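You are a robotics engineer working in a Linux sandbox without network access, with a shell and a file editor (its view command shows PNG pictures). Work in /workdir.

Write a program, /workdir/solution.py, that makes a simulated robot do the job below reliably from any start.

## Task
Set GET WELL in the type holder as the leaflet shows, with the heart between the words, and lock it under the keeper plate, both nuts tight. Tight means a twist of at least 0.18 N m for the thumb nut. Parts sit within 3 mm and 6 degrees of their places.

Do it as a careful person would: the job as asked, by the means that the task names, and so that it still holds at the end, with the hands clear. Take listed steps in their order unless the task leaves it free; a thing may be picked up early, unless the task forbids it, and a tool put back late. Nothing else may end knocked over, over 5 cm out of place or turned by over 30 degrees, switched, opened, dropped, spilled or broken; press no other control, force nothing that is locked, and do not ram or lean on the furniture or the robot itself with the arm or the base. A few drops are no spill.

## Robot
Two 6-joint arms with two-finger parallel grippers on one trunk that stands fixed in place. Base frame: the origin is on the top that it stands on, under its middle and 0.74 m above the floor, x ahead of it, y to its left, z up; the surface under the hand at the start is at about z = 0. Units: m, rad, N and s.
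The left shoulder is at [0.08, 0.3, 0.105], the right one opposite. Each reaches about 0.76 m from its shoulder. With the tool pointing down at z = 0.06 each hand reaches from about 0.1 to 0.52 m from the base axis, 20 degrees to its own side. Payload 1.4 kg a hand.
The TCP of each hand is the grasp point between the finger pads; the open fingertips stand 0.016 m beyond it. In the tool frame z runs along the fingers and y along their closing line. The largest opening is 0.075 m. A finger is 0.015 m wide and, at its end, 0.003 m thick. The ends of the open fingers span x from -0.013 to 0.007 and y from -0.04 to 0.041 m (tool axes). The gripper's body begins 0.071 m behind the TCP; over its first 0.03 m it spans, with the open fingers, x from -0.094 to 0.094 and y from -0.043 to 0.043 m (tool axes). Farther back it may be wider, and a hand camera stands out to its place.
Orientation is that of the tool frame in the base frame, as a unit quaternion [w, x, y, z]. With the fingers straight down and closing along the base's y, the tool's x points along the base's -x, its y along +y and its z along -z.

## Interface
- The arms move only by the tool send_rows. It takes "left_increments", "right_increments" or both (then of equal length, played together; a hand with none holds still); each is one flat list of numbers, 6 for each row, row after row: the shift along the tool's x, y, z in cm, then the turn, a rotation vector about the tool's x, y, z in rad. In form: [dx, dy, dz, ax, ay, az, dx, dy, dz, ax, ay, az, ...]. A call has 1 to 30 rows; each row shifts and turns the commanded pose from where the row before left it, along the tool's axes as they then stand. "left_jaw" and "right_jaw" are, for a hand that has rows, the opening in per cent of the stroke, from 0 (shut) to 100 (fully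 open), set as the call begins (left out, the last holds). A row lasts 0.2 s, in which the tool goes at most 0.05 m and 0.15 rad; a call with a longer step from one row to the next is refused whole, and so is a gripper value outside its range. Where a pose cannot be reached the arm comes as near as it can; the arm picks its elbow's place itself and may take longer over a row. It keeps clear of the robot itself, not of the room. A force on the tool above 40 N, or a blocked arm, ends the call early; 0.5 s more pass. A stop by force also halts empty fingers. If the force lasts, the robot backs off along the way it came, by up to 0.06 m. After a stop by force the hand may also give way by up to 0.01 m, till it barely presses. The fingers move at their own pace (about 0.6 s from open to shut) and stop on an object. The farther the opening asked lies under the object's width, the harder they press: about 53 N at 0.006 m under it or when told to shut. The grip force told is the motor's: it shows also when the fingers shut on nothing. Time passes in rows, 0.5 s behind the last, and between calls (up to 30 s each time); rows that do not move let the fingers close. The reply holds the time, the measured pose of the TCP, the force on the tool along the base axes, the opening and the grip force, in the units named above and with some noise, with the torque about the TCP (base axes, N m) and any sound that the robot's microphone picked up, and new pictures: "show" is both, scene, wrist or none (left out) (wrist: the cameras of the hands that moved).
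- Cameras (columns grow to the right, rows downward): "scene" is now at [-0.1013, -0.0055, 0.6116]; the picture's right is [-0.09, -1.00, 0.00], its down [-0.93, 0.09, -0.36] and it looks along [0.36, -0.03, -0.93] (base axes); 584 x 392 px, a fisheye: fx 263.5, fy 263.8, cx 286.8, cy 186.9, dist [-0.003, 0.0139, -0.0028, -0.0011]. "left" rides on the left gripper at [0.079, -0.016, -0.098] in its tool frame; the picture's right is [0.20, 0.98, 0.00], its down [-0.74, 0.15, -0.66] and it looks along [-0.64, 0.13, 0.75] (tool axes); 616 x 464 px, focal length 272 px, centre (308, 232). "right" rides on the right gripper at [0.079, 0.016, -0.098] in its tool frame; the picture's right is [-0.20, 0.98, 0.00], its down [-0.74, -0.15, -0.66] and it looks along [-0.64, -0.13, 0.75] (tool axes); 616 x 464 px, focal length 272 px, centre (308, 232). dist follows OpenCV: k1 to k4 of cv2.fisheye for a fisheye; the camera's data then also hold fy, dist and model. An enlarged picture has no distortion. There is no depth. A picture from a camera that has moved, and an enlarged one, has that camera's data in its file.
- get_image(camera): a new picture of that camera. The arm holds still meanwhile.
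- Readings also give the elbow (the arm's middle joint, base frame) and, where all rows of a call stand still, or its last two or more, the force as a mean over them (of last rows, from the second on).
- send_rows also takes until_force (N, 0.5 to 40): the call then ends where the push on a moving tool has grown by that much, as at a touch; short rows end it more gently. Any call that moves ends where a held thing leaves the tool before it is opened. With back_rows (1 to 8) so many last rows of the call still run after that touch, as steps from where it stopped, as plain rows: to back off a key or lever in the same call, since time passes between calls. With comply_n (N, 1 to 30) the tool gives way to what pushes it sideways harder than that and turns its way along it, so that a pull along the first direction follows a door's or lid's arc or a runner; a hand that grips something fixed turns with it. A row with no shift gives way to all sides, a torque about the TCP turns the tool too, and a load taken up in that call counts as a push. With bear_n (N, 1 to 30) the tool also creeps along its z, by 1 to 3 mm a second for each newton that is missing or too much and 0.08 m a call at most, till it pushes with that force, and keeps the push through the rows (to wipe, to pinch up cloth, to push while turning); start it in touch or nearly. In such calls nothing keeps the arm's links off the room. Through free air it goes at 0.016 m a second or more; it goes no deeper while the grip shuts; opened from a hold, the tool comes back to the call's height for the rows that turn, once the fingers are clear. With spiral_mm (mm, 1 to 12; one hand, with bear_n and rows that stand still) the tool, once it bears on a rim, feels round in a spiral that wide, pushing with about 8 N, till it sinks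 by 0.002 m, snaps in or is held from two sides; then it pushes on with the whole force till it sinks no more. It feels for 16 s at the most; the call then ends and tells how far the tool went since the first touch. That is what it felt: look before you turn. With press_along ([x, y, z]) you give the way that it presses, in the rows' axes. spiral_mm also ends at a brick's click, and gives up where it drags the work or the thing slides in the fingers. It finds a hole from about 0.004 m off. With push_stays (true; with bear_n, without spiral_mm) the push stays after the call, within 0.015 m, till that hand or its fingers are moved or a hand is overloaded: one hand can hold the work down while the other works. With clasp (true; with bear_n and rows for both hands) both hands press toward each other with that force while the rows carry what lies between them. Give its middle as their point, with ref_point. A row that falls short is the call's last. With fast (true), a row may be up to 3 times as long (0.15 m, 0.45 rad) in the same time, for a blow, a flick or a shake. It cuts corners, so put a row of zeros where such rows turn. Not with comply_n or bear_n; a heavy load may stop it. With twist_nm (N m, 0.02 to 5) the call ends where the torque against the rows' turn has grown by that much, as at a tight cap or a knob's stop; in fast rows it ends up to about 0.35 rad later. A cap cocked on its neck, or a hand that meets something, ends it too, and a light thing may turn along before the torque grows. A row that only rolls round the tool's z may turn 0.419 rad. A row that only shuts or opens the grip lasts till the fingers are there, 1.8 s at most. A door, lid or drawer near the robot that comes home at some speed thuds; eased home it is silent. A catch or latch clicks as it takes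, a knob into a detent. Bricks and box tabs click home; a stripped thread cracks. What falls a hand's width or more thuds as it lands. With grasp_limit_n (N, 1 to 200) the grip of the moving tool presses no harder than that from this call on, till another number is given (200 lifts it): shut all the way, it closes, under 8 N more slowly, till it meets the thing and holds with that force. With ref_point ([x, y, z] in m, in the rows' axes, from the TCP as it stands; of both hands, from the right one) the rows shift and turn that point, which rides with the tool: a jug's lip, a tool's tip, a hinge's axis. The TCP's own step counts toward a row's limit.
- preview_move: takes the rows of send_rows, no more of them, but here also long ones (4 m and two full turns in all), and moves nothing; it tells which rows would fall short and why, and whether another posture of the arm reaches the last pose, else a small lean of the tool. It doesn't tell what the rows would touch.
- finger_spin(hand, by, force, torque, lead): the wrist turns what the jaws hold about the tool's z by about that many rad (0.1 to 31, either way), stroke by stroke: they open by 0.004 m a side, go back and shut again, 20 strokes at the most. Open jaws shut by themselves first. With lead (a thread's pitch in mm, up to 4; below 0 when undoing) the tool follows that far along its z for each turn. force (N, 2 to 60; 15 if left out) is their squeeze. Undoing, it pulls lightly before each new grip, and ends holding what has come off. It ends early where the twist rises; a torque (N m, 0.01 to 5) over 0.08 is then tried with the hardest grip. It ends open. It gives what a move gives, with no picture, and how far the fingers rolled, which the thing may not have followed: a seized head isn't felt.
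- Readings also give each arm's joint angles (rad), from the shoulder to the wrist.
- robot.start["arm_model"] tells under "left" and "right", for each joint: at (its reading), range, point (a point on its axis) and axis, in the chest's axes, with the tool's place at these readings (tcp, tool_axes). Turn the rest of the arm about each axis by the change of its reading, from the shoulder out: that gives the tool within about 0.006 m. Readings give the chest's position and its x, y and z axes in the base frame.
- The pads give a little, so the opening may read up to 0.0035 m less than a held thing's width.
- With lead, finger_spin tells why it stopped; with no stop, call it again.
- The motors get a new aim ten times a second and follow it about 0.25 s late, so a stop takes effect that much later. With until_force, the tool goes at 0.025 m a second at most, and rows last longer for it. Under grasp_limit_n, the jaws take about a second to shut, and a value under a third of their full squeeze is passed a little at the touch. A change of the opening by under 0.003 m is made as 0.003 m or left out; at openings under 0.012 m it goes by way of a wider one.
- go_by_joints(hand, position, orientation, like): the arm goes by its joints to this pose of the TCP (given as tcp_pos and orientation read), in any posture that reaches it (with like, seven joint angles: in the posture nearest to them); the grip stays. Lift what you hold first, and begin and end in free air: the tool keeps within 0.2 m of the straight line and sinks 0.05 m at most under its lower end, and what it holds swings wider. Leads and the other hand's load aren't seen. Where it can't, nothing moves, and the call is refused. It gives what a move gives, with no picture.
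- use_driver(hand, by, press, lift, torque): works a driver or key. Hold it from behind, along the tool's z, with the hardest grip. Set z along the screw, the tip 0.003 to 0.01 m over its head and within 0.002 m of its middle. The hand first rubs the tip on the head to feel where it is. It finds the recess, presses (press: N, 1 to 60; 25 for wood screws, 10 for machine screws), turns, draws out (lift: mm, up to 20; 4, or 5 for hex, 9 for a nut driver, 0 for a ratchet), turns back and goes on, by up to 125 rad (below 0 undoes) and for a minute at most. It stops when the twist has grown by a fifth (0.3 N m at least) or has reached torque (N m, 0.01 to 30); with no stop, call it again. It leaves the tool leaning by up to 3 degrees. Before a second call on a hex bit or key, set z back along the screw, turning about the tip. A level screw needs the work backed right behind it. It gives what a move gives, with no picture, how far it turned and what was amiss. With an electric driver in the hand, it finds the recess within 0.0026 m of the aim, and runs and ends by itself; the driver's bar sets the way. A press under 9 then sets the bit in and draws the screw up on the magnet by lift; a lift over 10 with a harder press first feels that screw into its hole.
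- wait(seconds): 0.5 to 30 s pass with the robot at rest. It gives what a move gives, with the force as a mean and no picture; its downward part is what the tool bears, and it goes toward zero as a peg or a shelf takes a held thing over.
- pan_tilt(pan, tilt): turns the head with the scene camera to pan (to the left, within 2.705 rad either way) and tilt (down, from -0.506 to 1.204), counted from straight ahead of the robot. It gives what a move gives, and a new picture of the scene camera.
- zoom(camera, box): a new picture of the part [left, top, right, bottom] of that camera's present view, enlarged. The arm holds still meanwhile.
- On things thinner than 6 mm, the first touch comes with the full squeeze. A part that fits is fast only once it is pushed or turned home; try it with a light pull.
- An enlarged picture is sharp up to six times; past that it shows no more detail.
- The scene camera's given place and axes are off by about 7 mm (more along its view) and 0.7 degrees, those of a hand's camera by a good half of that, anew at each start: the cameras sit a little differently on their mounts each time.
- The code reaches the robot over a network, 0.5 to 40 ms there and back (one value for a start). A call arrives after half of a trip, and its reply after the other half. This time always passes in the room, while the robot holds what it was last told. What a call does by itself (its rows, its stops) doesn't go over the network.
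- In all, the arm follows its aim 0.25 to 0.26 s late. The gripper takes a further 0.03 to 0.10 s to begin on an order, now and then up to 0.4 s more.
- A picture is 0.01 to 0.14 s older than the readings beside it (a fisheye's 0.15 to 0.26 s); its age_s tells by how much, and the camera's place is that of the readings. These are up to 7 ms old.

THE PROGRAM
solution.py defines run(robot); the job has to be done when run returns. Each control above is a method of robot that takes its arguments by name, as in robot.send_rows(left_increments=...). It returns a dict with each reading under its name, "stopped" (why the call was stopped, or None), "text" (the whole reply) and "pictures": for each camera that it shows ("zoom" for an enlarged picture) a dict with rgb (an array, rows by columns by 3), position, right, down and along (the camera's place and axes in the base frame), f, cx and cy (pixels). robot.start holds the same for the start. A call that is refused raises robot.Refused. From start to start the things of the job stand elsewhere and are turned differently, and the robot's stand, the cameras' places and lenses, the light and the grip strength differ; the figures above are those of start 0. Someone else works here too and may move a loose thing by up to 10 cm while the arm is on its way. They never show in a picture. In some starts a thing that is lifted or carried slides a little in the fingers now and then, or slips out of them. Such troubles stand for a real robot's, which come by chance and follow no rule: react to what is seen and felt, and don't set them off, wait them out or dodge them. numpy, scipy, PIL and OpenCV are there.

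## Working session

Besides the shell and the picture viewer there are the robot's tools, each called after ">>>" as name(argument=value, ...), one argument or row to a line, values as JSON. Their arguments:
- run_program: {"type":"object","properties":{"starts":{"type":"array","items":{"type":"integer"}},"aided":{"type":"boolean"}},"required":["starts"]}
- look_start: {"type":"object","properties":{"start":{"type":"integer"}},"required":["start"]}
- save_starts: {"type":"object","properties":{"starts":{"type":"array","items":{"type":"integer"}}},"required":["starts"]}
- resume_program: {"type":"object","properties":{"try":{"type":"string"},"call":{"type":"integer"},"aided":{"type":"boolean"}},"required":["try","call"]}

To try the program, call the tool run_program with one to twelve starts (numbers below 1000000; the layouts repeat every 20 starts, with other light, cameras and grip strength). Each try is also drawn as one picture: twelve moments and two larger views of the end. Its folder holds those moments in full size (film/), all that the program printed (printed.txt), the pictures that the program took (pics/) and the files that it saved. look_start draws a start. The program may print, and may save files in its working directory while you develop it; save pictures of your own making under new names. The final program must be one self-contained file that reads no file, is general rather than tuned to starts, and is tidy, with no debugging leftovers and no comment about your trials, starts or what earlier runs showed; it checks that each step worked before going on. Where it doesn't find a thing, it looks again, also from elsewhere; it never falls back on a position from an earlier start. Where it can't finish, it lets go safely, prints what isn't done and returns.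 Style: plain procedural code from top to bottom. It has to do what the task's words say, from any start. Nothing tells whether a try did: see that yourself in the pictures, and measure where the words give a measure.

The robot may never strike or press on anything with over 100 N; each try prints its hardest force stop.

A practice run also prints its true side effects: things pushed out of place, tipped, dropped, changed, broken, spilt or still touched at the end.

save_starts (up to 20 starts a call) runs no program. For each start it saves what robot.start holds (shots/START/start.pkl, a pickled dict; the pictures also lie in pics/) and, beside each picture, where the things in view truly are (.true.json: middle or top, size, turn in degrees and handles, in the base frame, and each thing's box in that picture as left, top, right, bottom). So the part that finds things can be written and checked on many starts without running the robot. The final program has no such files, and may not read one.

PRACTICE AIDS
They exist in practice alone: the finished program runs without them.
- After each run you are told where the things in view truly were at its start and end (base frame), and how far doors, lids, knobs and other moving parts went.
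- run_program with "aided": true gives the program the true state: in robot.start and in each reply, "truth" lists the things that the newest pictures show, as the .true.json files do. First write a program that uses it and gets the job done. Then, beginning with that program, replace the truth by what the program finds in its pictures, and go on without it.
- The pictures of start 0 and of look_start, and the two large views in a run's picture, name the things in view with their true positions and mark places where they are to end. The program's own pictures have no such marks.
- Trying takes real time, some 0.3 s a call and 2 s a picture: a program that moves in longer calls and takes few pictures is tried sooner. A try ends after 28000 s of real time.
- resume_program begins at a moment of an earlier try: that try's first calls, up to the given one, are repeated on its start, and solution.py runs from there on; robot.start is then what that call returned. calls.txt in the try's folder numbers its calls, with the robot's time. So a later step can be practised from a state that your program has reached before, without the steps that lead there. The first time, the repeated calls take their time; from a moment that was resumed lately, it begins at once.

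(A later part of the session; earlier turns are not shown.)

```bash
cd /workdir && cat src/h_task.py
```

```text
# ---------------------------------------------------------------- picking up and laying down

PINCH_FRAME = turn(X * np.pi / 2)
LEAST_SCORES = {"block": 0.45, "nut": 0.35, "plate": 0.45}
RIMS = {"block": POCKET_DEPTH, "plate": STUD_TOP - PLATE_SEAT, "nut": STUD_TOP - NUT_SEAT - NUT_TRAVEL}
LIGHT_GRIP, FULL_GRIP = 28, 200


def nearest_turn(pose, turns, other):
    """The pose after that one of some turns which leaves it most like another."""
    return min((pose @ way for way in turns), key=lambda turned: length(difference(turned, other)[3:]))


def find_again(world, arm, thing, view):
    """Finds a thing exactly, and what lies about it; says whether it is near where it was taken to be."""
    kind, middle, hand = thing["kind"], middle_of(thing), hand_solids(arm)
    glance_at_holder(world, arm, view)
    known = landmarks(world, thing)
    if kind == "plate":
        found = [fit_plate(view, thing["pose"], hand + solids_of(known))]
    else:
        close = look_closely(arm, middle, 32 if thing["seen_by"] == arm["name"] else 56)
        unmoved = fit_thing(close, kind, thing["pose"], [3, 3, 2, 0.03, 0.03, 0.05], 2.5, hand + solids_of(known))
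        found = one_each(things_in(close, hand, known, middle) + [{**unmoved, "merit": unmoved["merit"] - 0.05}])
    found = [other for other in found if other["kind"] == kind and is_clear(other) and length(middle_of(other) - middle) < 45]
    if not found:
        return False
    best = min(found, key=lambda other: length(middle_of(other) - middle) + 15 * (other["sign"] != thing["sign"]))
    best["pose"] = nearest_turn(best["pose"], ALIKE["plate" if kind == "block" and not best["sign"] else kind], thing["pose"])
    if not best["sign"] and length(difference(best["pose"], thing["pose"])[3:]) < 0.25:
        best.update(sign=thing["sign"], match=thing["match"])
    thing.update(best, seen_by=arm["name"])
    for other in besides(loose(world, kind), thing):
        if length(middle_of(other) - middle_of(thing)) < 14:
            forget(world, other)
    look_about(world, arm, view, middle_of(thing), 90)
    return True


def view_of(arm, thing):
    """A picture from the hand's camera that shows the whole of a thing, as large as may be."""
    return look(arm) if thing["kind"] == "plate" else look_closely(arm, middle_of(thing), 30)


def fit_load(arm, view, others=()):
    """Finds how the load sits between the fingers, where it may have slid and turned; says whether it is seen."""
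    load, frame = arm["load"], tool_now(arm) @ PINCH_FRAME
    view = {**view, "pose": inverse(frame) @ view["pose"]}
    others = [apply(inverse(frame), corners) for corners in [*hand_solids(arm), *others]]
    shape, pose = SHAPES[load["kind"]], inverse(PINCH_FRAME) @ load["held"]
    spread = [2, 2, 0.5, 0.015, 0.015 if load["kind"] != "nut" else 1e-3, 0.05]
    fit = fit_edges(view, shape, pose, spread, 1.5, others)
    if fit[1] < 0.8 * load["score"]:
        angles = np.arange(-6, 7) * (1.5 if load["kind"] == "plate" else 5) * DEGREE
        spread = [8, 8, 0.5, 0.015, 0.015, 0.3]
        fit = best_fit([fit, search_edges(view, shape, pose, spread, lattice(1.0, 9, 9, 0), angles, others, 8)])
    load["seen_held"] = fit[1] > LEAST_SCORES[load["kind"]]
    if load["seen_held"]:
        load.update(held=PINCH_FRAME @ fit[0], pose=frame @ fit[0], score=fit[1])
    return load["seen_held"]


def holds(arm):
    return arm["load"] is not None and gap_now(arm) > 5


def carry(arm):
    """Checks that the load is still in the hand, and notes where it is."""
    if not holds(arm):
        raise RuntimeError(f"the {arm['load']['kind']} has left the fingers")
    arm["load"]["pose"] = tool_now(arm) @ arm["load"]["held"]


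def shut_on(arm, width, force):
    """Shuts the fingers on a thing of a width; opens them again if they find something else."""
    opening = gap_now(arm)
    if abs(set_gap(arm, 0, grasp_limit_n=force) - width + 1.5) > 4:
        set_gap(arm, opening)
        raise RuntimeError("the fingers have missed their hold")


def find_under_hand(world, arm, thing):
    """Finds a thing anew when the fingers are about it; gives how far it is from where it was taken to be."""
    kind, before, view = thing["kind"], thing["pose"], view_of(arm, thing)
    spread = [3, 3, 1.5, 0.015, 0.015, 1e-3 if kind == "nut" else 0.04]
    others = hand_solids(arm) + solids_of(landmarks(world, thing))
    fits = [fit_edges(view, SHAPES[kind], before, spread, 2.5, others)]
    if fits[0][1] < 0.7:
        fits.append(search_edges(view, SHAPES[kind], before, spread, lattice(2, 10, 10, 2), others=others))
    pose, score = best_fit(fits)
    if score < LEAST_SCORES[kind]:
        raise RuntimeError(f"the {kind} is no longer under the hand")
    thing["pose"] = pose
    return length((pose - before)[:3, 3])


def pick_up(world, arm, thing, grip, play):
    """Takes hold of a thing from the hover above it, and lifts it. Till that has worked, the grip counts as failed."""
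    arm["failed"].append(thing["pose"] @ grip["tool"])
    move_to(arm, hover_over(thing["pose"] @ grip["tool"]) @ shift(Z * 15), 2.0, gap=grip["width"] + 2 * play)
    for _ in range(3):
        move_to(arm, thing["pose"] @ grip["tool"] @ shift(-Z * 14), 1.5)
        if find_under_hand(world, arm, thing) < play / 2:
            break
    move_to(arm, thing["pose"] @ grip["tool"], 1.0)
    find_under_hand(world, arm, thing)
    if farthest(tool_now(arm), thing["pose"] @ grip["tool"], Z[None] * FINGERTIP) > 1.5:
        move_to(arm, thing["pose"] @ grip["tool"], 1.0)
    off = inverse(grip["tool"]) @ inverse(thing["pose"]) @ tool_now(arm)
    held = inverse(grip["tool"] @ shift(off[:3, 3] * [1, 0, 1]) @ turn(turn_of(off) * Y))
    shut_on(arm, grip["width"], FULL_GRIP)
    arm["failed"].pop()
    arm["load"] = thing
    thing.update(held=held, width=grip["width"], grip=grip, score=1.0, seen_held=False, taken=True, misses=0, looks=0, rounds=0)
    follow(arm, line(tool_now(arm), shift(Z * 35) @ tool_now(arm) @ shift(-Z * 5)))
    carry(arm)
    fit_load(arm, view_of(arm, thing))


def let_go(arm):
    """Opens the fingers just clear of the load and draws the hand back."""
    load = arm["load"]
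    carry(arm)
    set_gap(arm, load["width"] + 2 * PLAY - 4)
    arm["load"] = None
    follow(arm, line(tool_now(arm), hover_over(tool_now(arm))))


def is_bare(arm, spot):
    """Looks whether there is nothing but the mat about a spot, as far as the hand and its load let it be seen."""
    view = look(arm)
    covered = outline_mask(view, hand_solids(arm) + solids_of([arm["load"]]))
    if arm["load"]["kind"] == "plate":
        covered |= plate_mask(view)
    covered = cv2.dilate(covered.astype(np.uint8), square(15))
    pixels = project(view, lattice(4, 24, 24, 0) + spot)
    return (sample((~mat_mask(view) & (covered == 0)).astype(np.float32), pixels[None]) * in_picture(view, pixels)).mean() < 0.08


def lay_down(world, arm, seat):
    """Lays the load on a free spot of the mat. Till that has worked, the spot counts as taken."""
    load = arm["load"]
    pose, spots = choose_spot(world, arm, seat), world["spots"]
    spot = np.r_[apply(pose, MIDDLES[load["kind"]])[:2], MAT_TOP]
    world["spots"] = [other for other in spots if length(other - spot) > 45]
    travel(arm, shift(Z * HOVER) @ pose @ inverse(load["held"]))
    carry(arm)
    if not is_bare(arm, spot):
        raise RuntimeError("something lies on the spot that seemed free")
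    _, laid, _ = laying(load["kind"], load["held"])
    fit_load(arm, view_of(arm, load))
    _, relaid, resting = laying(load["kind"], load["held"])
    tool = pose @ inverse(laid) @ relaid @ inverse(load["held"])
    if joint_room(arm, tool) < 0 or farthest(shift(Z * HOVER) @ tool, tool_now(arm), HAND_BODY) > 40:
        world["spots"] = spots
        raise RuntimeError(f"the {load['kind']} has turned in the fingers")
    move_to(arm, shift(Z * 5) @ tool, 2.0)
    press_to(arm, shift(-Z * 1.5) @ tool)
    let_go(arm)
    load.update(pose=pose @ inverse(laid) @ resting, seen_by=None, merit=2.0)
    world["spots"] = spots


# ---------------------------------------------------------------- seating a thing in the holder

def well_held(load):
    """Whether the load is seen to sit in the fingers nearly as one of the grips for seating has it."""
    if not load["seen_held"] or not any(load["grip"] is grip for grip in SETTING_GRIPS[load["kind"]]):
        return False
    off = inverse(load["grip"]["tool"]) @ inverse(load["held"]) @ shift(Z * FINGERTIP)
    slid, turned = off[:3, 3] - Z * FINGERTIP, abs(turn_of(off)[1])
    most = {"block": (4.5, 3.5, 0.2), "plate": (12, 2.5, 0.2), "nut": (2.0, 3.0, 0.06)}[load["kind"]]
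    return abs(slid[0]) < most[0] and abs(slid[2]) < most[1] and turned < most[2]


def telling_points(kind):
    """The points of a thing that have to meet their places."""
    return {"block": box(8, 13, 0, 0)[::2], "plate": np.outer(STUD_XS, X), "nut": drum(3, 0, 10, 4)}[kind]


def sight(world, arm, seat, reach):
    """Finds the holder and the load in one picture; gives the way of the load's telling points to their places."""
    load = arm["load"]
    carry(arm)
    view = look(arm)
    carry(arm)
    seen = fit_holder(world, arm, view, reach)
    if seen and load["kind"] != "plate":
        view = look_closely(arm, (apply(world["holder"]["pose"] @ seat, Z * RIMS[load["kind"]]) + middle_of(load)) / 2, 42)
        seen = fit_holder(world, arm, view, 1.0)
    if not seen:
        world["holder"]["seen_by"] = None
        raise RuntimeError("the type holder is not where it was")
    if not fit_load(arm, view, holder_solids(world)):
        raise RuntimeError(f"the {load['kind']} is not to be seen between the fingers")
    points = telling_points(load["kind"])
    return apply(world["holder"]["pose"] @ seat, points) - apply(load["pose"], points)


def line_up(world, arm, seat):
    """Brings the load over its seat, clear of all that stands beside it."""
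    load = arm["load"]
    for first in (True, False):
        tool = shift(Z * (RIMS[load["kind"]] + 25)) @ world["holder"]["pose"] @ seat @ inverse(load["held"])
        if farthest(tool_now(arm), tool, HAND_POINTS) > 40:
            travel(arm, tool)
        else:
            move_to(arm, tool, 2.0)
        if length(sight(world, arm, seat, 8 if first else 2.5)[:, :2]).max() < 4:
            break


def press_home(world, arm, seat):
    """Lowers the load to its rim, each time aiming off by what it missed before, till it goes in; then presses it down."""
    load, place, errors = arm["load"], world["holder"]["pose"] @ seat, arm["errors"]
    rim_height = RIMS[load["kind"]]
    for count in range(14):
        if not well_held(load):
            raise RuntimeError(f"the {load['kind']} has slid in the fingers")
        held, aim = load["held"], rim_height + (-5 if count else 3)
        come_down(arm, shift(Z * aim) @ place @ inverse(held), rim_height + 7 - aim)
        height = -sight(world, arm, seat, 2.5)[:, 2].min()
        miss = difference(shift(Z * aim) @ world["holder"]["pose"] @ seat, tool_now(arm) @ held)
        arm["errors"] = errors
        if height < rim_height - 2.3:
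            break
        place = nudged(place, miss * ([0.6, 0.6, 0, 0, 0, 0.6] if count else 0.9))
    else:
        raise RuntimeError(f"the {load['kind']} does not find its place")
    press_to(arm, shift(-Z * 3) @ place @ inverse(load["held"]))
    if height > 3.5 and -sight(world, arm, seat, 2.5)[:, 2].min() > 3.5:
        raise RuntimeError(f"the {load['kind']} does not go home")


def sits_right(world, arm, thing, seat):
    """Looks whether a thing that has been let go sits in its seat, and a block the right way round."""
    kind, view = thing["kind"], look(arm)
    fit_holder(world, arm, view, 2.5)
    if kind != "plate":
        view = look_closely(arm, apply(world["holder"]["pose"] @ seat, MIDDLES[kind]), 42)
        fit_holder(world, arm, view, 1.0)
    place = world["holder"]["pose"] @ seat
    spread = [0.4, 0.4, 3, 0.05, 0.05, 1e-3 if kind == "nut" else 0.02]
    pose, score = fit_edges(view, SHAPES[kind], place, spread, 1.5, hand_solids(arm) + holder_solids(world, thing))
    sign, match, turned = read_sign(view, pose) if kind == "block" else (None, 0.0, pose)
    thing["pose"] = turned if match > 0.85 else pose
    misread = match > 0.85 and sign != thing["sign"]
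    return score > LEAST_SCORES[kind] and not misread and farthest(thing["pose"], place, telling_points(kind)) < 3


def settle(world, arm, thing, seat):
    """Counts a thing as seated if it is seen to sit right; says whether it does."""
    if sits_right(world, arm, thing, seat):
        thing.update(seat=seat.copy(), pose=world["holder"]["pose"] @ seat)
    return thing["seat"] is not None


def set_in(world, arm, seat):
    """Seats the load in the holder and lets go of it; a nut gets its first turn on the thread."""
    load = arm["load"]
    load["misses"] += 1
    line_up(world, arm, seat)
    press_home(world, arm, seat)
    try:
        if load["kind"] == "nut":
            turn_nut(world, arm, seat, inverse(load["held"]))
    finally:
        let_go(arm)
    if not settle(world, arm, load, seat):
        raise RuntimeError(f"the {load['kind']} does not sit right")


def check_block(world, block):
    """Looks once more at a block of the finished row."""
    seat = block["seat"]
    _, arm, grip = setting_grips(world, "block", seat)[0]
    make_way(world, arm)
    travel(arm, hover_over(world["holder"]["pose"] @ seat @ grip["tool"]), gap=STROKE)
    if not sits_right(world, arm, block, seat):
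        block["seat"] = None


# ---------------------------------------------------------------- tightening a nut

ON_NUT = SETTING_GRIPS["nut"][0]["tool"]
SNUG_TWIST, FULL_TWIST = 0.16, 0.37  # N m as read, with the wrist's friction


def twist_now(arm):
    return arm["reading"][arm["name"] + "_ft_torque"][2]


def rolls_to(arm, end, step):
    start = polar(arm, tool_now(arm))[5]
    return np.linspace(start, end, int(abs(end - start) / step) + 2)[1:]


def turn_nut(world, arm, seat, on_nut):
    """Turns a nut clockwise as far as the wrist goes, bearing on it lightly; says whether it has become stiff."""
    try:
        follow(arm, stroke(world, arm, seat @ shift(-Z * 1.5), on_nut, rolls_to(arm, -SWEEP, 0.115)),
               learn=False, twist_nm=SNUG_TWIST)
    except RuntimeError as stop:
        if "torque" not in str(stop):
            raise
        return True
    return twist_now(arm) > SNUG_TWIST


def draw_tight(world, arm, seat):
    """Turns a snug nut on in small steps; says whether its twist has reached the full measure."""
    twists = [0.0]
    for tool in stroke(world, arm, seat, ON_NUT, rolls_to(arm, -SWEEP, 0.04)[:25]):
        follow(arm, [tool], learn=False)
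        twists.append(twist_now(arm))
        if np.mean(twists[-2:]) > FULL_TWIST:
            return True
    return False


def tighten(world, nut):
    """Runs a nut down its stud with a light grip that slips when it is snug, then draws it tight with a firm one."""
    seat, snug = nut["seat"], nut["rounds"] > 0
    _, arm, grip = setting_grips(world, "nut", seat)[0]
    wide = grip["width"] + 2 * PLAY
    make_way(world, arm)
    travel(arm, hover_over(*stroke(world, arm, seat, ON_NUT, [SWEEP])), gap=wide)
    for _ in range(24):
        if not sits_right(world, arm, nut, seat):
            nut["seat"], world["holder"]["seen_by"] = None if seat[2, 3] > NUT_SEAT + 3.5 else seat, None
            raise RuntimeError("the nut is not to be seen on its stud")
        seat[2, 3] = apply(inverse(world["holder"]["pose"]), nut["pose"][:3, 3])[2]
        snug = snug and seat[2, 3] < NUT_SEAT + 1.5
        start = stroke(world, arm, seat, ON_NUT, [SWEEP])[0]
        if tool_now(arm)[2, 3] > start[2, 3] + 20:
            move_to(arm, shift(Z * 14) @ start, 2.0)
        move_to(arm, start, 1.8)
        shut_on(arm, grip["width"], FULL_GRIP if snug else LIGHT_GRIP)
        tight = snug and draw_tight(world, arm, seat)
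        snug = snug or turn_nut(world, arm, seat, ON_NUT)
        set_gap(arm, wide)
        if tight:
            return back_off(arm)
        if not arm["in_step"]:
            get_in_step(arm)
        follow(arm, stroke(world, arm, seat @ shift(Z * 1.5), ON_NUT, rolls_to(arm, SWEEP, 0.115)), learn=False)
    raise LookupError("the nut does not get tight")


# ---------------------------------------------------------------- fetching the wanted thing

def is_wanted(world, thing, sign):
    """Whether a thing is to be picked up: for its sign, to stand it up and read that, or to clear the holder."""
    to_be_read = thing["sign"] is None and thing["taken"] and tilt_of(thing["pose"]) > 0.5
    return thing["sign"] == sign or to_be_read or is_on_holder(world, thing)


def candidates(world, kind, sign, seat):
    """The loose things that are, or may turn out to be, the wanted one; the likeliest first."""
    place, ranks = (world["holder"]["pose"] @ seat)[:3, 3], []
    for thing in loose(world, kind):
        unread = (thing["match"] < 0.85 and not thing["seen_by"]) or (thing["sign"] is None and tilt_of(thing["pose"]) < 0.5)
        if is_wanted(world, thing, sign) and thing["looks"] < 8:
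            ranks.append((length(middle_of(thing) - place) + 1000 * is_doubtful(thing) - 1000 * thing["taken"], thing))
        elif unread and thing["looks"] < 3:
            ranks.append((5000 + thing["match"], thing))
    return [thing for _, thing in cheapest_first(ranks)]


def search(world):
    """Searches the table, step by step and ever more widely. In the end any block whose sign doesn't show may be stood up."""
    yield survey(world)
    for point, sides in [(point, 1) for point in BEHIND_ARM] + [(middle_of(world["holder"]), 3)] + [(point, 1) for point in OVER_TABLE]:
        yield look_round(world, np.array(point, float), sides)
    for thing in loose(world, "block"):
        thing.update(taken=thing["taken"] or thing["sign"] is None, looks=0)
    yield


def study(world, thing):
    """Looks at a thing and its neighbours from well above; forgets it if it isn't there."""
    middle, seen = middle_of(thing), False
    arm = nearest_arm(world, middle)
    for other in loose(world, "block") + loose(world, "nut"):
        if other is not thing and length(middle_of(other) - middle) < 45 and thing["seen_by"]:
            other.update(seen_by=None, merit=0.0)
    for view in lookouts(world, arm, middle):
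        seen = find_again(world, arm, thing, view) or seen
        if seen and (thing["kind"] != "block" or thing["sign"]):
            break
    if not seen:
        forget(world, thing)


def fetch(world, kind, sign, seat):
    """Finds the wanted thing and picks it up, unless it is found to sit in its seat."""
    searches = search(world)
    for _ in range(30):
        while not candidates(world, kind, sign, seat):
            if next(searches, "over") == "over":
                raise LookupError(f"the {kind} is not to be found within reach")
        thing = candidates(world, kind, sign, seat)[0]
        thing["looks"] += 1
        known = is_wanted(world, thing, sign) and not is_doubtful(thing)
        way = choose_grip(world, thing, seat if thing["sign"] == sign else None) if known else None
        if way is None:
            study(world, thing)
            continue
        arm, grip, play = way
        hover, planned_for = hover_over(thing["pose"] @ grip["tool"]), thing["sign"]
        if farthest(tool_now(arm), hover, HAND_POINTS) < 25:
            move_to(arm, hover, 4.0, gap=STROKE)
        else:
            travel(arm, hover, gap=STROKE)
        view = look(arm)
        if not find_again(world, arm, thing, view):
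            look_about(world, arm, view)
            study(world, thing)
            continue
        place = nearest_turn(world["holder"]["pose"] @ seat, ALIKE[kind], thing["pose"])
        if thing["sign"] == sign and farthest(thing["pose"], place, telling_points(kind)) < 5:
            if settle(world, arm, thing, inverse(world["holder"]["pose"]) @ place):
                return
        as_planned = thing["sign"] == planned_for and farthest(hover_over(thing["pose"] @ grip["tool"]), hover, HAND_POINTS) < 15
        if as_planned and is_wanted(world, thing, sign) and picking_effort(world, arm, thing, thing["pose"], grip, play) < np.inf:
            return pick_up(world, arm, thing, grip, play)
    raise RuntimeError(f"no hand gets hold of the {kind}")


def bring(world, kind, sign, seat):
    """Takes a thing to its seat, or to a free spot from where it can be seated."""
    if not any(arm["load"] for arm in world["arms"].values()):
        fetch(world, kind, sign, seat)
    for arm in [arm for arm in world["arms"].values() if arm["load"]]:
        load = arm["load"]
        make_way(world, arm)
        cost, turned = best_seating(world, arm, kind, seat, inverse(load["held"]))
        if load["sign"] == sign and cost < np.inf and well_held(load) and load["misses"] < 3:
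            set_in(world, arm, turned)
        else:
            lay_down(world, arm, seat)


# ---------------------------------------------------------------- the job

def back_off(arm):
    """Draws the hand up into free air, and makes its commanded pose known again if it isn't."""
    if not arm["in_step"]:
        arm["command"] = read_pose(arm["reading"], arm["name"])
    tool = tool_now(arm)
    if tool[2, 3] < 80:
        follow(arm, line(tool, shift(Z * 25) @ tool @ shift(-Z * 20)), learn=False)
    if not arm["in_step"]:
        get_in_step(arm)


def free_hands(world):
    """After a mishap: notes a thing that has left the fingers, opens the empty hands a little and draws all back."""
    for arm in world["arms"].values():
        load = arm["load"]
        if load is not None and not holds(arm):
            world["fallen"], arm["load"] = {**load, "pose": tool_now(arm) @ load["held"]}, None
            forget(world, load)
        if not arm["parked"]:
            if arm["load"] is None:
                set_gap(arm, gap_now(arm) + 10)
            back_off(arm)


def look_for_fallen(world):
    """Looks about the place over which a thing has left the fingers, till one of its kind turns up there."""
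    fallen, before = world["fallen"], list(world["things"])
    point = np.r_[middle_of(fallen)[:2], 20]
    arm = nearest_arm(world, point)
    for view in lookouts(world, arm, point) if fallen["kind"] != "plate" else ():
        look_about(world, arm, view)
        new = [thing for thing in loose(world, fallen["kind"]) if thing["seen_by"] and not any(thing is old for old in before)]
        if new:
            min(new, key=lambda thing: length(middle_of(thing) - point))["taken"] = True
            break
    world["fallen"] = None


def get_ready(world):
    """Calibrates the arms and finds the holder, as far as that is still to be done."""
    for arm in world["arms"].values():
        if not arm["in_step"]:
            get_in_step(arm)
    for arm in world["arms"].values():
        if arm["grid"] is None:
            make_way(world, arm)
            calibrate(arm)
    if not world["holder"]["seen_by"]:
        survey(world)


def steps():
    """What the leaflet asks for, in its order: a name, the kind of thing, its sign, its seat and how often it is then gone over."""
    blocks = [(f"the {sign} in pocket {k + 1}", "block", sign, shift([x, 0, -POCKET_DEPTH]))
              for k, (sign, x) in enumerate(zip(ROW, POCKET_XS))]
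    left, right = [(f"the {side} nut", "nut", None, shift([x, 0, NUT_SEAT + NUT_TRAVEL]))
                   for side, x in zip(("left", "right"), STUD_XS)]
    plate = ("the keeper plate", "plate", None, shift(Z * PLATE_SEAT))
    return [(*block, rounds) for rounds in (0, 1) for block in blocks] + [(*plate, 0), (*left, 1), (*right, 1), (*left, 2)]


def sitting(world, kind, seat):
    """The thing that has been set in a seat, or None."""
    return next((thing for thing in seated(world) if thing["kind"] == kind and abs(thing["seat"][0, 3] - seat[0, 3]) < 1), None)


def steps_left(world):
    things = [(step, sitting(world, step[1], step[3])) for step in steps()]
    return [step for step, thing in things if thing is None or thing["rounds"] < step[4]]


def do_step(world, kind, sign, seat):
    """Brings a thing on toward its seat; one that sits there is gone over: a block is checked, a nut tightened."""
    thing = sitting(world, kind, seat)
    if thing is None:
        return bring(world, kind, sign, seat)
    if kind == "nut":
        tighten(world, thing)
    else:
        check_block(world, thing)
    thing["rounds"] += 1


def work(world):
    """Does the steps in their order, and tries again after a mishap."""
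    tries, trouble = {}, False
    while steps_left(world):
        name, kind, sign, seat, _ = steps_left(world)[0]
        tries[name] = tries.get(name, 0) + 1
        if tries[name] > 40:
            raise LookupError(f"{name} takes too many tries")
        try:
            if trouble:
                free_hands(world)
            trouble = False
            get_ready(world)
            if world["fallen"]:
                look_for_fallen(world)
            do_step(world, kind, sign, seat)
        except (RuntimeError, world["robot"].Refused) as mishap:
            trouble = True
            print(f"Trying {name} again, as {mishap}.")


def leave(world):
    """Lays down what a hand still holds, and parks both arms."""
    for _ in range(4):
        try:
            free_hands(world)
            for arm in [arm for arm in world["arms"].values() if arm["load"]]:
                lay_down(world, arm, None)
            return make_way(world)
        except (RuntimeError, world["robot"].Refused) as mishap:
            print(f"Trying to clear the hands again, as {mishap}.")


def run(robot):
    holder = make_thing("holder", np.eye(4))
    world = {"robot": robot, "arms": {name: make_arm(robot, name) for name in ("left", "right")},
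             "holder": holder, "things": [holder], "fallen": None}
    try:
        work(world)
        print("GET WELL is set, with the heart between the words, and both nuts are tight.")
    except LookupError as trouble:
        undone = dict.fromkeys(name for name, kind, _, _, rounds in steps_left(world) if kind == "nut" or not rounds)
        print(f"Not done: {', '.join(undone)}; {trouble}.")
    leave(world)
```

```bash
cd /workdir && cat src/a_geometry.py src/b_things.py
```

```text
"""Sets GET, a heart and WELL in the type holder and locks the row under the keeper plate.

Lengths are in millimetres and angles in radians, in the base frame. A pose is a 4 x 4 matrix.
"""
import itertools

import cv2
import numpy as np
from scipy.optimize import least_squares
from scipy.spatial import ConvexHull
from scipy.spatial.transform import Rotation

# ---------------------------------------------------------------- poses

X, Y, Z = np.eye(3)
DEGREE = np.pi / 180


def turn(vector):
    """The pose that turns by a rotation vector."""
    pose = np.eye(4)
    pose[:3, :3] = cv2.Rodrigues(np.array(vector, float))[0]
    return pose


def shift(vector):
    """The pose that shifts by a vector."""
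    pose = np.eye(4)
    pose[:3, 3] = vector
    return pose


def inverse(pose):
    return np.linalg.inv(pose)


def length(vector):
    return np.linalg.norm(vector, axis=-1)


def unit(vector):
    return vector / np.maximum(length(vector), 1e-12)[..., None]


def wrap(value, period=2 * np.pi):
    return (value + period / 2) % period - period / 2


def apply(pose, points):
    return np.asarray(points, float) @ pose[:3, :3].T + pose[:3, 3]


def turn_of(pose):
    return Rotation.from_matrix(pose[:3, :3]).as_rotvec()


def heading(pose):
    return np.arctan2(pose[1, 0], pose[0, 0])


def tilt_of(pose):
    return np.arccos(np.clip(pose[2, 2], -1, 1))


def nudged(pose, step):
    """The pose shifted by step[:3] and turned about its own origin by step[3:], both along the base axes."""
    result = turn(step[3:]) @ pose
    result[:3, 3] = pose[:3, 3] + step[:3]
    return result


def difference(pose, origin):
    """The step that nudges origin into pose."""
    return np.r_[pose[:3, 3] - origin[:3, 3], turn_of(pose @ inverse(origin))]


def standing(x, y, z, angle):
    return shift([x, y, z]) @ turn(Z * angle)


def box(half_x, half_y, low, high):
    """The corners of a box that is centred on the z axis."""
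    return np.array(list(itertools.product((-half_x, half_x), (-half_y, half_y), (low, high))), float)


def drum(radius, low, high, sides=12):
    """The corners of a prism round the z axis."""
    angles = np.arange(sides) * 2 * np.pi / sides
    return np.array([(radius * np.cos(a), radius * np.sin(a), z) for a in angles for z in (low, high)])


DOWNWARD = turn(Y * np.pi)


# ---------------------------------------------------------------- the things of the job

ROW = ("G", "E", "T", "heart", "W", "E", "L", "L")
MAT_TOP, GRID = 6.0, 25.0
HOLDER_TOP, POCKET_PITCH, POCKET_DEPTH = 23.0, 19.6, 7.0
STUD_X, STUD_TOP = 104.0, 22.0
SHOULDER, BLOCK_TOP = 12.4, 24.4
PLATE_SEAT, PLATE_THICKNESS, REST_TOP = 5.0, 6.0, 15.0
NUT_HEIGHT, NUT_SEAT, NUT_TRAVEL = 18.0, PLATE_SEAT + PLATE_THICKNESS, 5.0
FINGERTIP = 16.0


def edge(start, end, face, other_face=None, step=1.5, trim=0.8):
    """Points of a straight edge, each with the edge's direction and the normals of the faces that meet there."""
    start, end = np.array(start, float), np.array(end, float)
    way, size = unit(end - start), length(end - start)
    points = start + np.linspace(trim, size - trim, max(2, int(size / step)))[:, None] * way
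    rest = np.r_[way, face, face if other_face is None else other_face]
    return np.c_[points, np.tile(rest, (len(points), 1))]


def rim(half_x, half_y, z, face, other_face=None, at=(0, 0), **spacing):
    """The edges of a level rectangle; a face is given by the outward and the upward part of its normal."""
    sides = []
    for out in (X, Y, -X, -Y):
        middle, half = np.r_[at, z] + out * [half_x, half_y, 0], np.cross(Z, out) * [half_x, half_y, 0]
        normals = [out * outward + Z * upward for outward, upward in (face, other_face or face)]
        sides.append(edge(middle - half, middle + half, *normals, **spacing))
    return np.vstack(sides)


def posts(half_x, half_y, low, high):
    """The upright edges of a box."""
    return np.vstack([edge((sx * half_x, sy * half_y, low), (sx * half_x, sy * half_y, high), sx * X, sy * Y)
                      for sx in (-1, 1) for sy in (-1, 1)])


def ring(radius, z, face, at=(0, 0), count=32):
    """The edge of a level circle."""
    angles = np.arange(count) * 2 * np.pi / count
    out = np.c_[np.cos(angles), np.sin(angles), 0 * angles]
    normals = out * face[0] + Z * face[1]
    return np.c_[np.r_[at, z] + radius * out, np.cross(Z, out), normals, normals]


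def make_shape(edges, solids=(), cores=()):
    """edges show in pictures, solids hide other things, and cores hide the shape's own edges."""
    return {"edges": np.vstack(edges), "solids": list(solids), "cores": list(cores)}


UP, SIDE, DOWN, BEVEL, UNDERCUT, INSIDE = (0, 1), (1, 0), (0, -1), (0.7, 0.7), (0.8, -0.6), (-1, 0)
POCKET_XS = (np.arange(len(ROW)) - (len(ROW) - 1) / 2) * POCKET_PITCH
STUD_XS = (-STUD_X, STUD_X)

# A block's origin is under its foot, and y points to the top of its letter.
BLOCK = make_shape(
    [rim(7.28, 8.26, BLOCK_TOP, UP, BEVEL), rim(8.03, 9.01, 23.67, SIDE, BEVEL), rim(8.03, 9.01, 12.25, SIDE),
     rim(7.72, 12.68, SHOULDER, UP, BEVEL), rim(8.06, 13.02, 12.1, SIDE, BEVEL), rim(8.06, 13.02, 1.66, SIDE, UNDERCUT),
     rim(7.0, 12.0, 0, DOWN, UNDERCUT), posts(8, 12.96, 1.66, 12), posts(8, 8.98, SHOULDER, 23.7)],
    [box(8.3, 13.3, 0.5, 12.7), box(8.3, 9.3, 12, 24.7)], [box(7.3, 12.3, 0.9, 11.8), box(7.4, 8.4, 5, 23.7)])

# The holder's origin is in its top face, x runs along the row and the red stripe lies at -y.
HOLDER = make_shape(
    [rim(124, 36, 0, UP, trim=6, step=2), rim(125, 37, -1, BEVEL, trim=6, step=2),
     rim(90, 1.95, 0, UP, at=(0, -32.45), step=2)]
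    + [rim(9.08, 14.08, 0, UP, at=(x, 0), step=2) for x in POCKET_XS]
    + [rim(8.25, 13.28, -1.15, INSIDE, at=(x, 0), step=2, trim=2) for x in POCKET_XS]
    + [ring(*circle, (x, 0)) for x in STUD_XS for circle in ((12, 3.5, BEVEL), (12, 0, (1, -0.2)))]
    + [ring(1.95, STUD_TOP, UP, (x, 0), 12) for x in STUD_XS],
    [box(125, 37, -17, 0)] + [drum(3.3, 0, STUD_TOP) + X * x for x in STUD_XS],
    [drum(radius, 0, top) + X * x for x in STUD_XS for radius, top in ((11.4, 3.4), (2.9, 20.5))])

# The plate's and a nut's origins are in their undersides.
PLATE = make_shape(
    [rim(118, 20, 5.55, UP, trim=7, step=2.5), rim(118, 20, 1, SIDE, trim=7, step=2.5),
     rim(78, 9.87, 5.55, UP, trim=2, step=2.5), rim(77.3, 9.5, 1.5, INSIDE, trim=2, step=2.5)]
    + [ring(3.44, 5.6, UP, (x, 0), 20) for x in STUD_XS],
    [box(118.5, 5.7, 0, 6) + Y * y for y in (-14.8, 14.8)] + [box(20.7, 20, 0, 6) + X * x for x in (-97.8, 97.8)],
    [box(116, 4.5, 1.5, 5.2) + Y * y for y in (-14.8, 14.8)])
NUT = make_shape(
    [ring(13.05, NUT_HEIGHT, UP, count=48), ring(14.05, 17, BEVEL, count=48), ring(14.05, 9, (1, -0.1), count=48),
     ring(3.73, NUT_HEIGHT, UP, count=40),
     ring(14.05, 9, DOWN, count=48), ring(8, 9, DOWN), ring(8, 0, DOWN), ring(3.73, 0, DOWN, count=24)],
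    [drum(14.8, 8, NUT_HEIGHT), drum(8, 0, 9)], [drum(13, 9.5, 17.5), drum(7.3, 0.5, 10)])

SHAPES = {"block": BLOCK, "nut": NUT, "plate": PLATE, "holder": HOLDER}
MIDDLES = {"block": Z * 12, "nut": Z * 12, "plate": Z * 3, "holder": Z * 0}
CORNERS = {"block": np.vstack([box(8, 13, 1, 12.2), box(7.9, 8.9, 24, 24)[::2]]),
           "nut": np.vstack([drum(14, 9, NUT_HEIGHT, 24), drum(8, 0, 9)]),
           "plate": np.vstack([box(half, 20, 0, PLATE_THICKNESS) for half in (13, 39, 65, 91, 118)])}


def middle_of(thing):
    return apply(thing["pose"], MIDDLES[thing["kind"]])


def on_floor(kind, pose):
    """The pose shifted so that the thing touches the level zero, with its middle over the origin."""
    return shift(-np.r_[apply(pose, MIDDLES[kind])[:2], apply(pose, CORNERS[kind])[:, 2].min()]) @ pose


def solids_of(things):
    return [apply(thing["pose"], corners) for thing in things for corners in SHAPES[thing["kind"]]["solids"]]


def finger_shape(gap):
    """Both fingers in the tool's frame: the outline that a hand camera sees when they are wide open, and their bulk."""
    inner = [(4, 0, 16), (-6.15, 0, 16), (-17.25, 0, 4), (-25.7, 0, -8), (-34.1, 0, -20)]
    outer = [(5, 3.3, 11), (4.9, 5.7, -2), (5, 7.7, -13)]
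    tip = [(6, -0.3, 16.5), (-7, -0.3, 16.5), (6, 3.2, 16.5), (-7, 3.2, 16.5)]
    waist = [(7, -0.3, -14), (-31, -0.3, -14), (6.5, 8.6, -14), (-31, 6, -14)]
    root = [(12, 2, -72), (-62, 2, -72), (12, 30, -52), (12, 22, -72), (-62, 16, -72)]
    edges, solids = [], []
    for side in (-1, 1):
        lines = [(np.array(line) + Y * gap / 2) * [1, side, 1] for line in (inner, outer, tip + waist, waist + root)]
        edges += [edge(start, end, X, -Z, step=1) for line in lines[:2] for start, end in zip(line, line[1:])]
        solids += lines[2:]
    return make_shape(edges, solids)


def sign_masks(step):
    """Pictures of the signs that a block may bear, as they lie on its face."""
    def arc(start, end):
        angles = np.linspace(start, end, 24) * DEGREE
        return np.c_[4.75 * np.cos(angles), 5.3 * np.sin(angles)]

    def bar(y, left, right):
        return [(left, y), (right, y)]

    def stem(x, top=5.1):
        return [(x, -5.1), (x, top)]

    strokes = {"E": [stem(-3.9), bar(5.2, -3.9, 3.8), bar(0, -3.9, 3.2), bar(-5.2, -3.9, 4.1)],
               "F": [stem(-3.4), bar(5.2, -3.4, 3.8), bar(-0.6, -3.4, 3.6)],
               "L": [stem(-3.4), bar(-5.2, -3.4, 3.8)],
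               "T": [stem(0), bar(5.2, -4.4, 4.4)],
               "W": [[(-5.6, 5.3), (-3, -5.3), (0, 5.3), (3, -5.3), (5.6, 5.3)]],
               "C": [arc(38, 322)],
               "G": [arc(40, 322), [(1.7, -0.7), (4.7, -0.7), (4.7, -3.6)]]}
    t = np.linspace(0, 2 * np.pi, 60)
    heart = 0.42 * np.c_[16 * np.sin(t) ** 3, 13 * np.cos(t) - 5 * np.cos(2 * t) - 2 * np.cos(3 * t) - np.cos(4 * t) + 2.5]
    masks = {}
    for name, lines in {**strokes, "heart": [heart]}.items():
        canvas = np.zeros((180, 160), np.uint8)
        lines = [np.round(np.array(line) * [10, -10] + [80, 90]).astype(np.int32) for line in lines]
        if name == "heart":
            cv2.fillPoly(canvas, lines, 255)
        else:
            cv2.polylines(canvas, lines, False, 255, 24)
        masks[name] = cv2.resize(canvas, (round(16 / step), round(18 / step)), interpolation=cv2.INTER_AREA) / 255
    return masks
```

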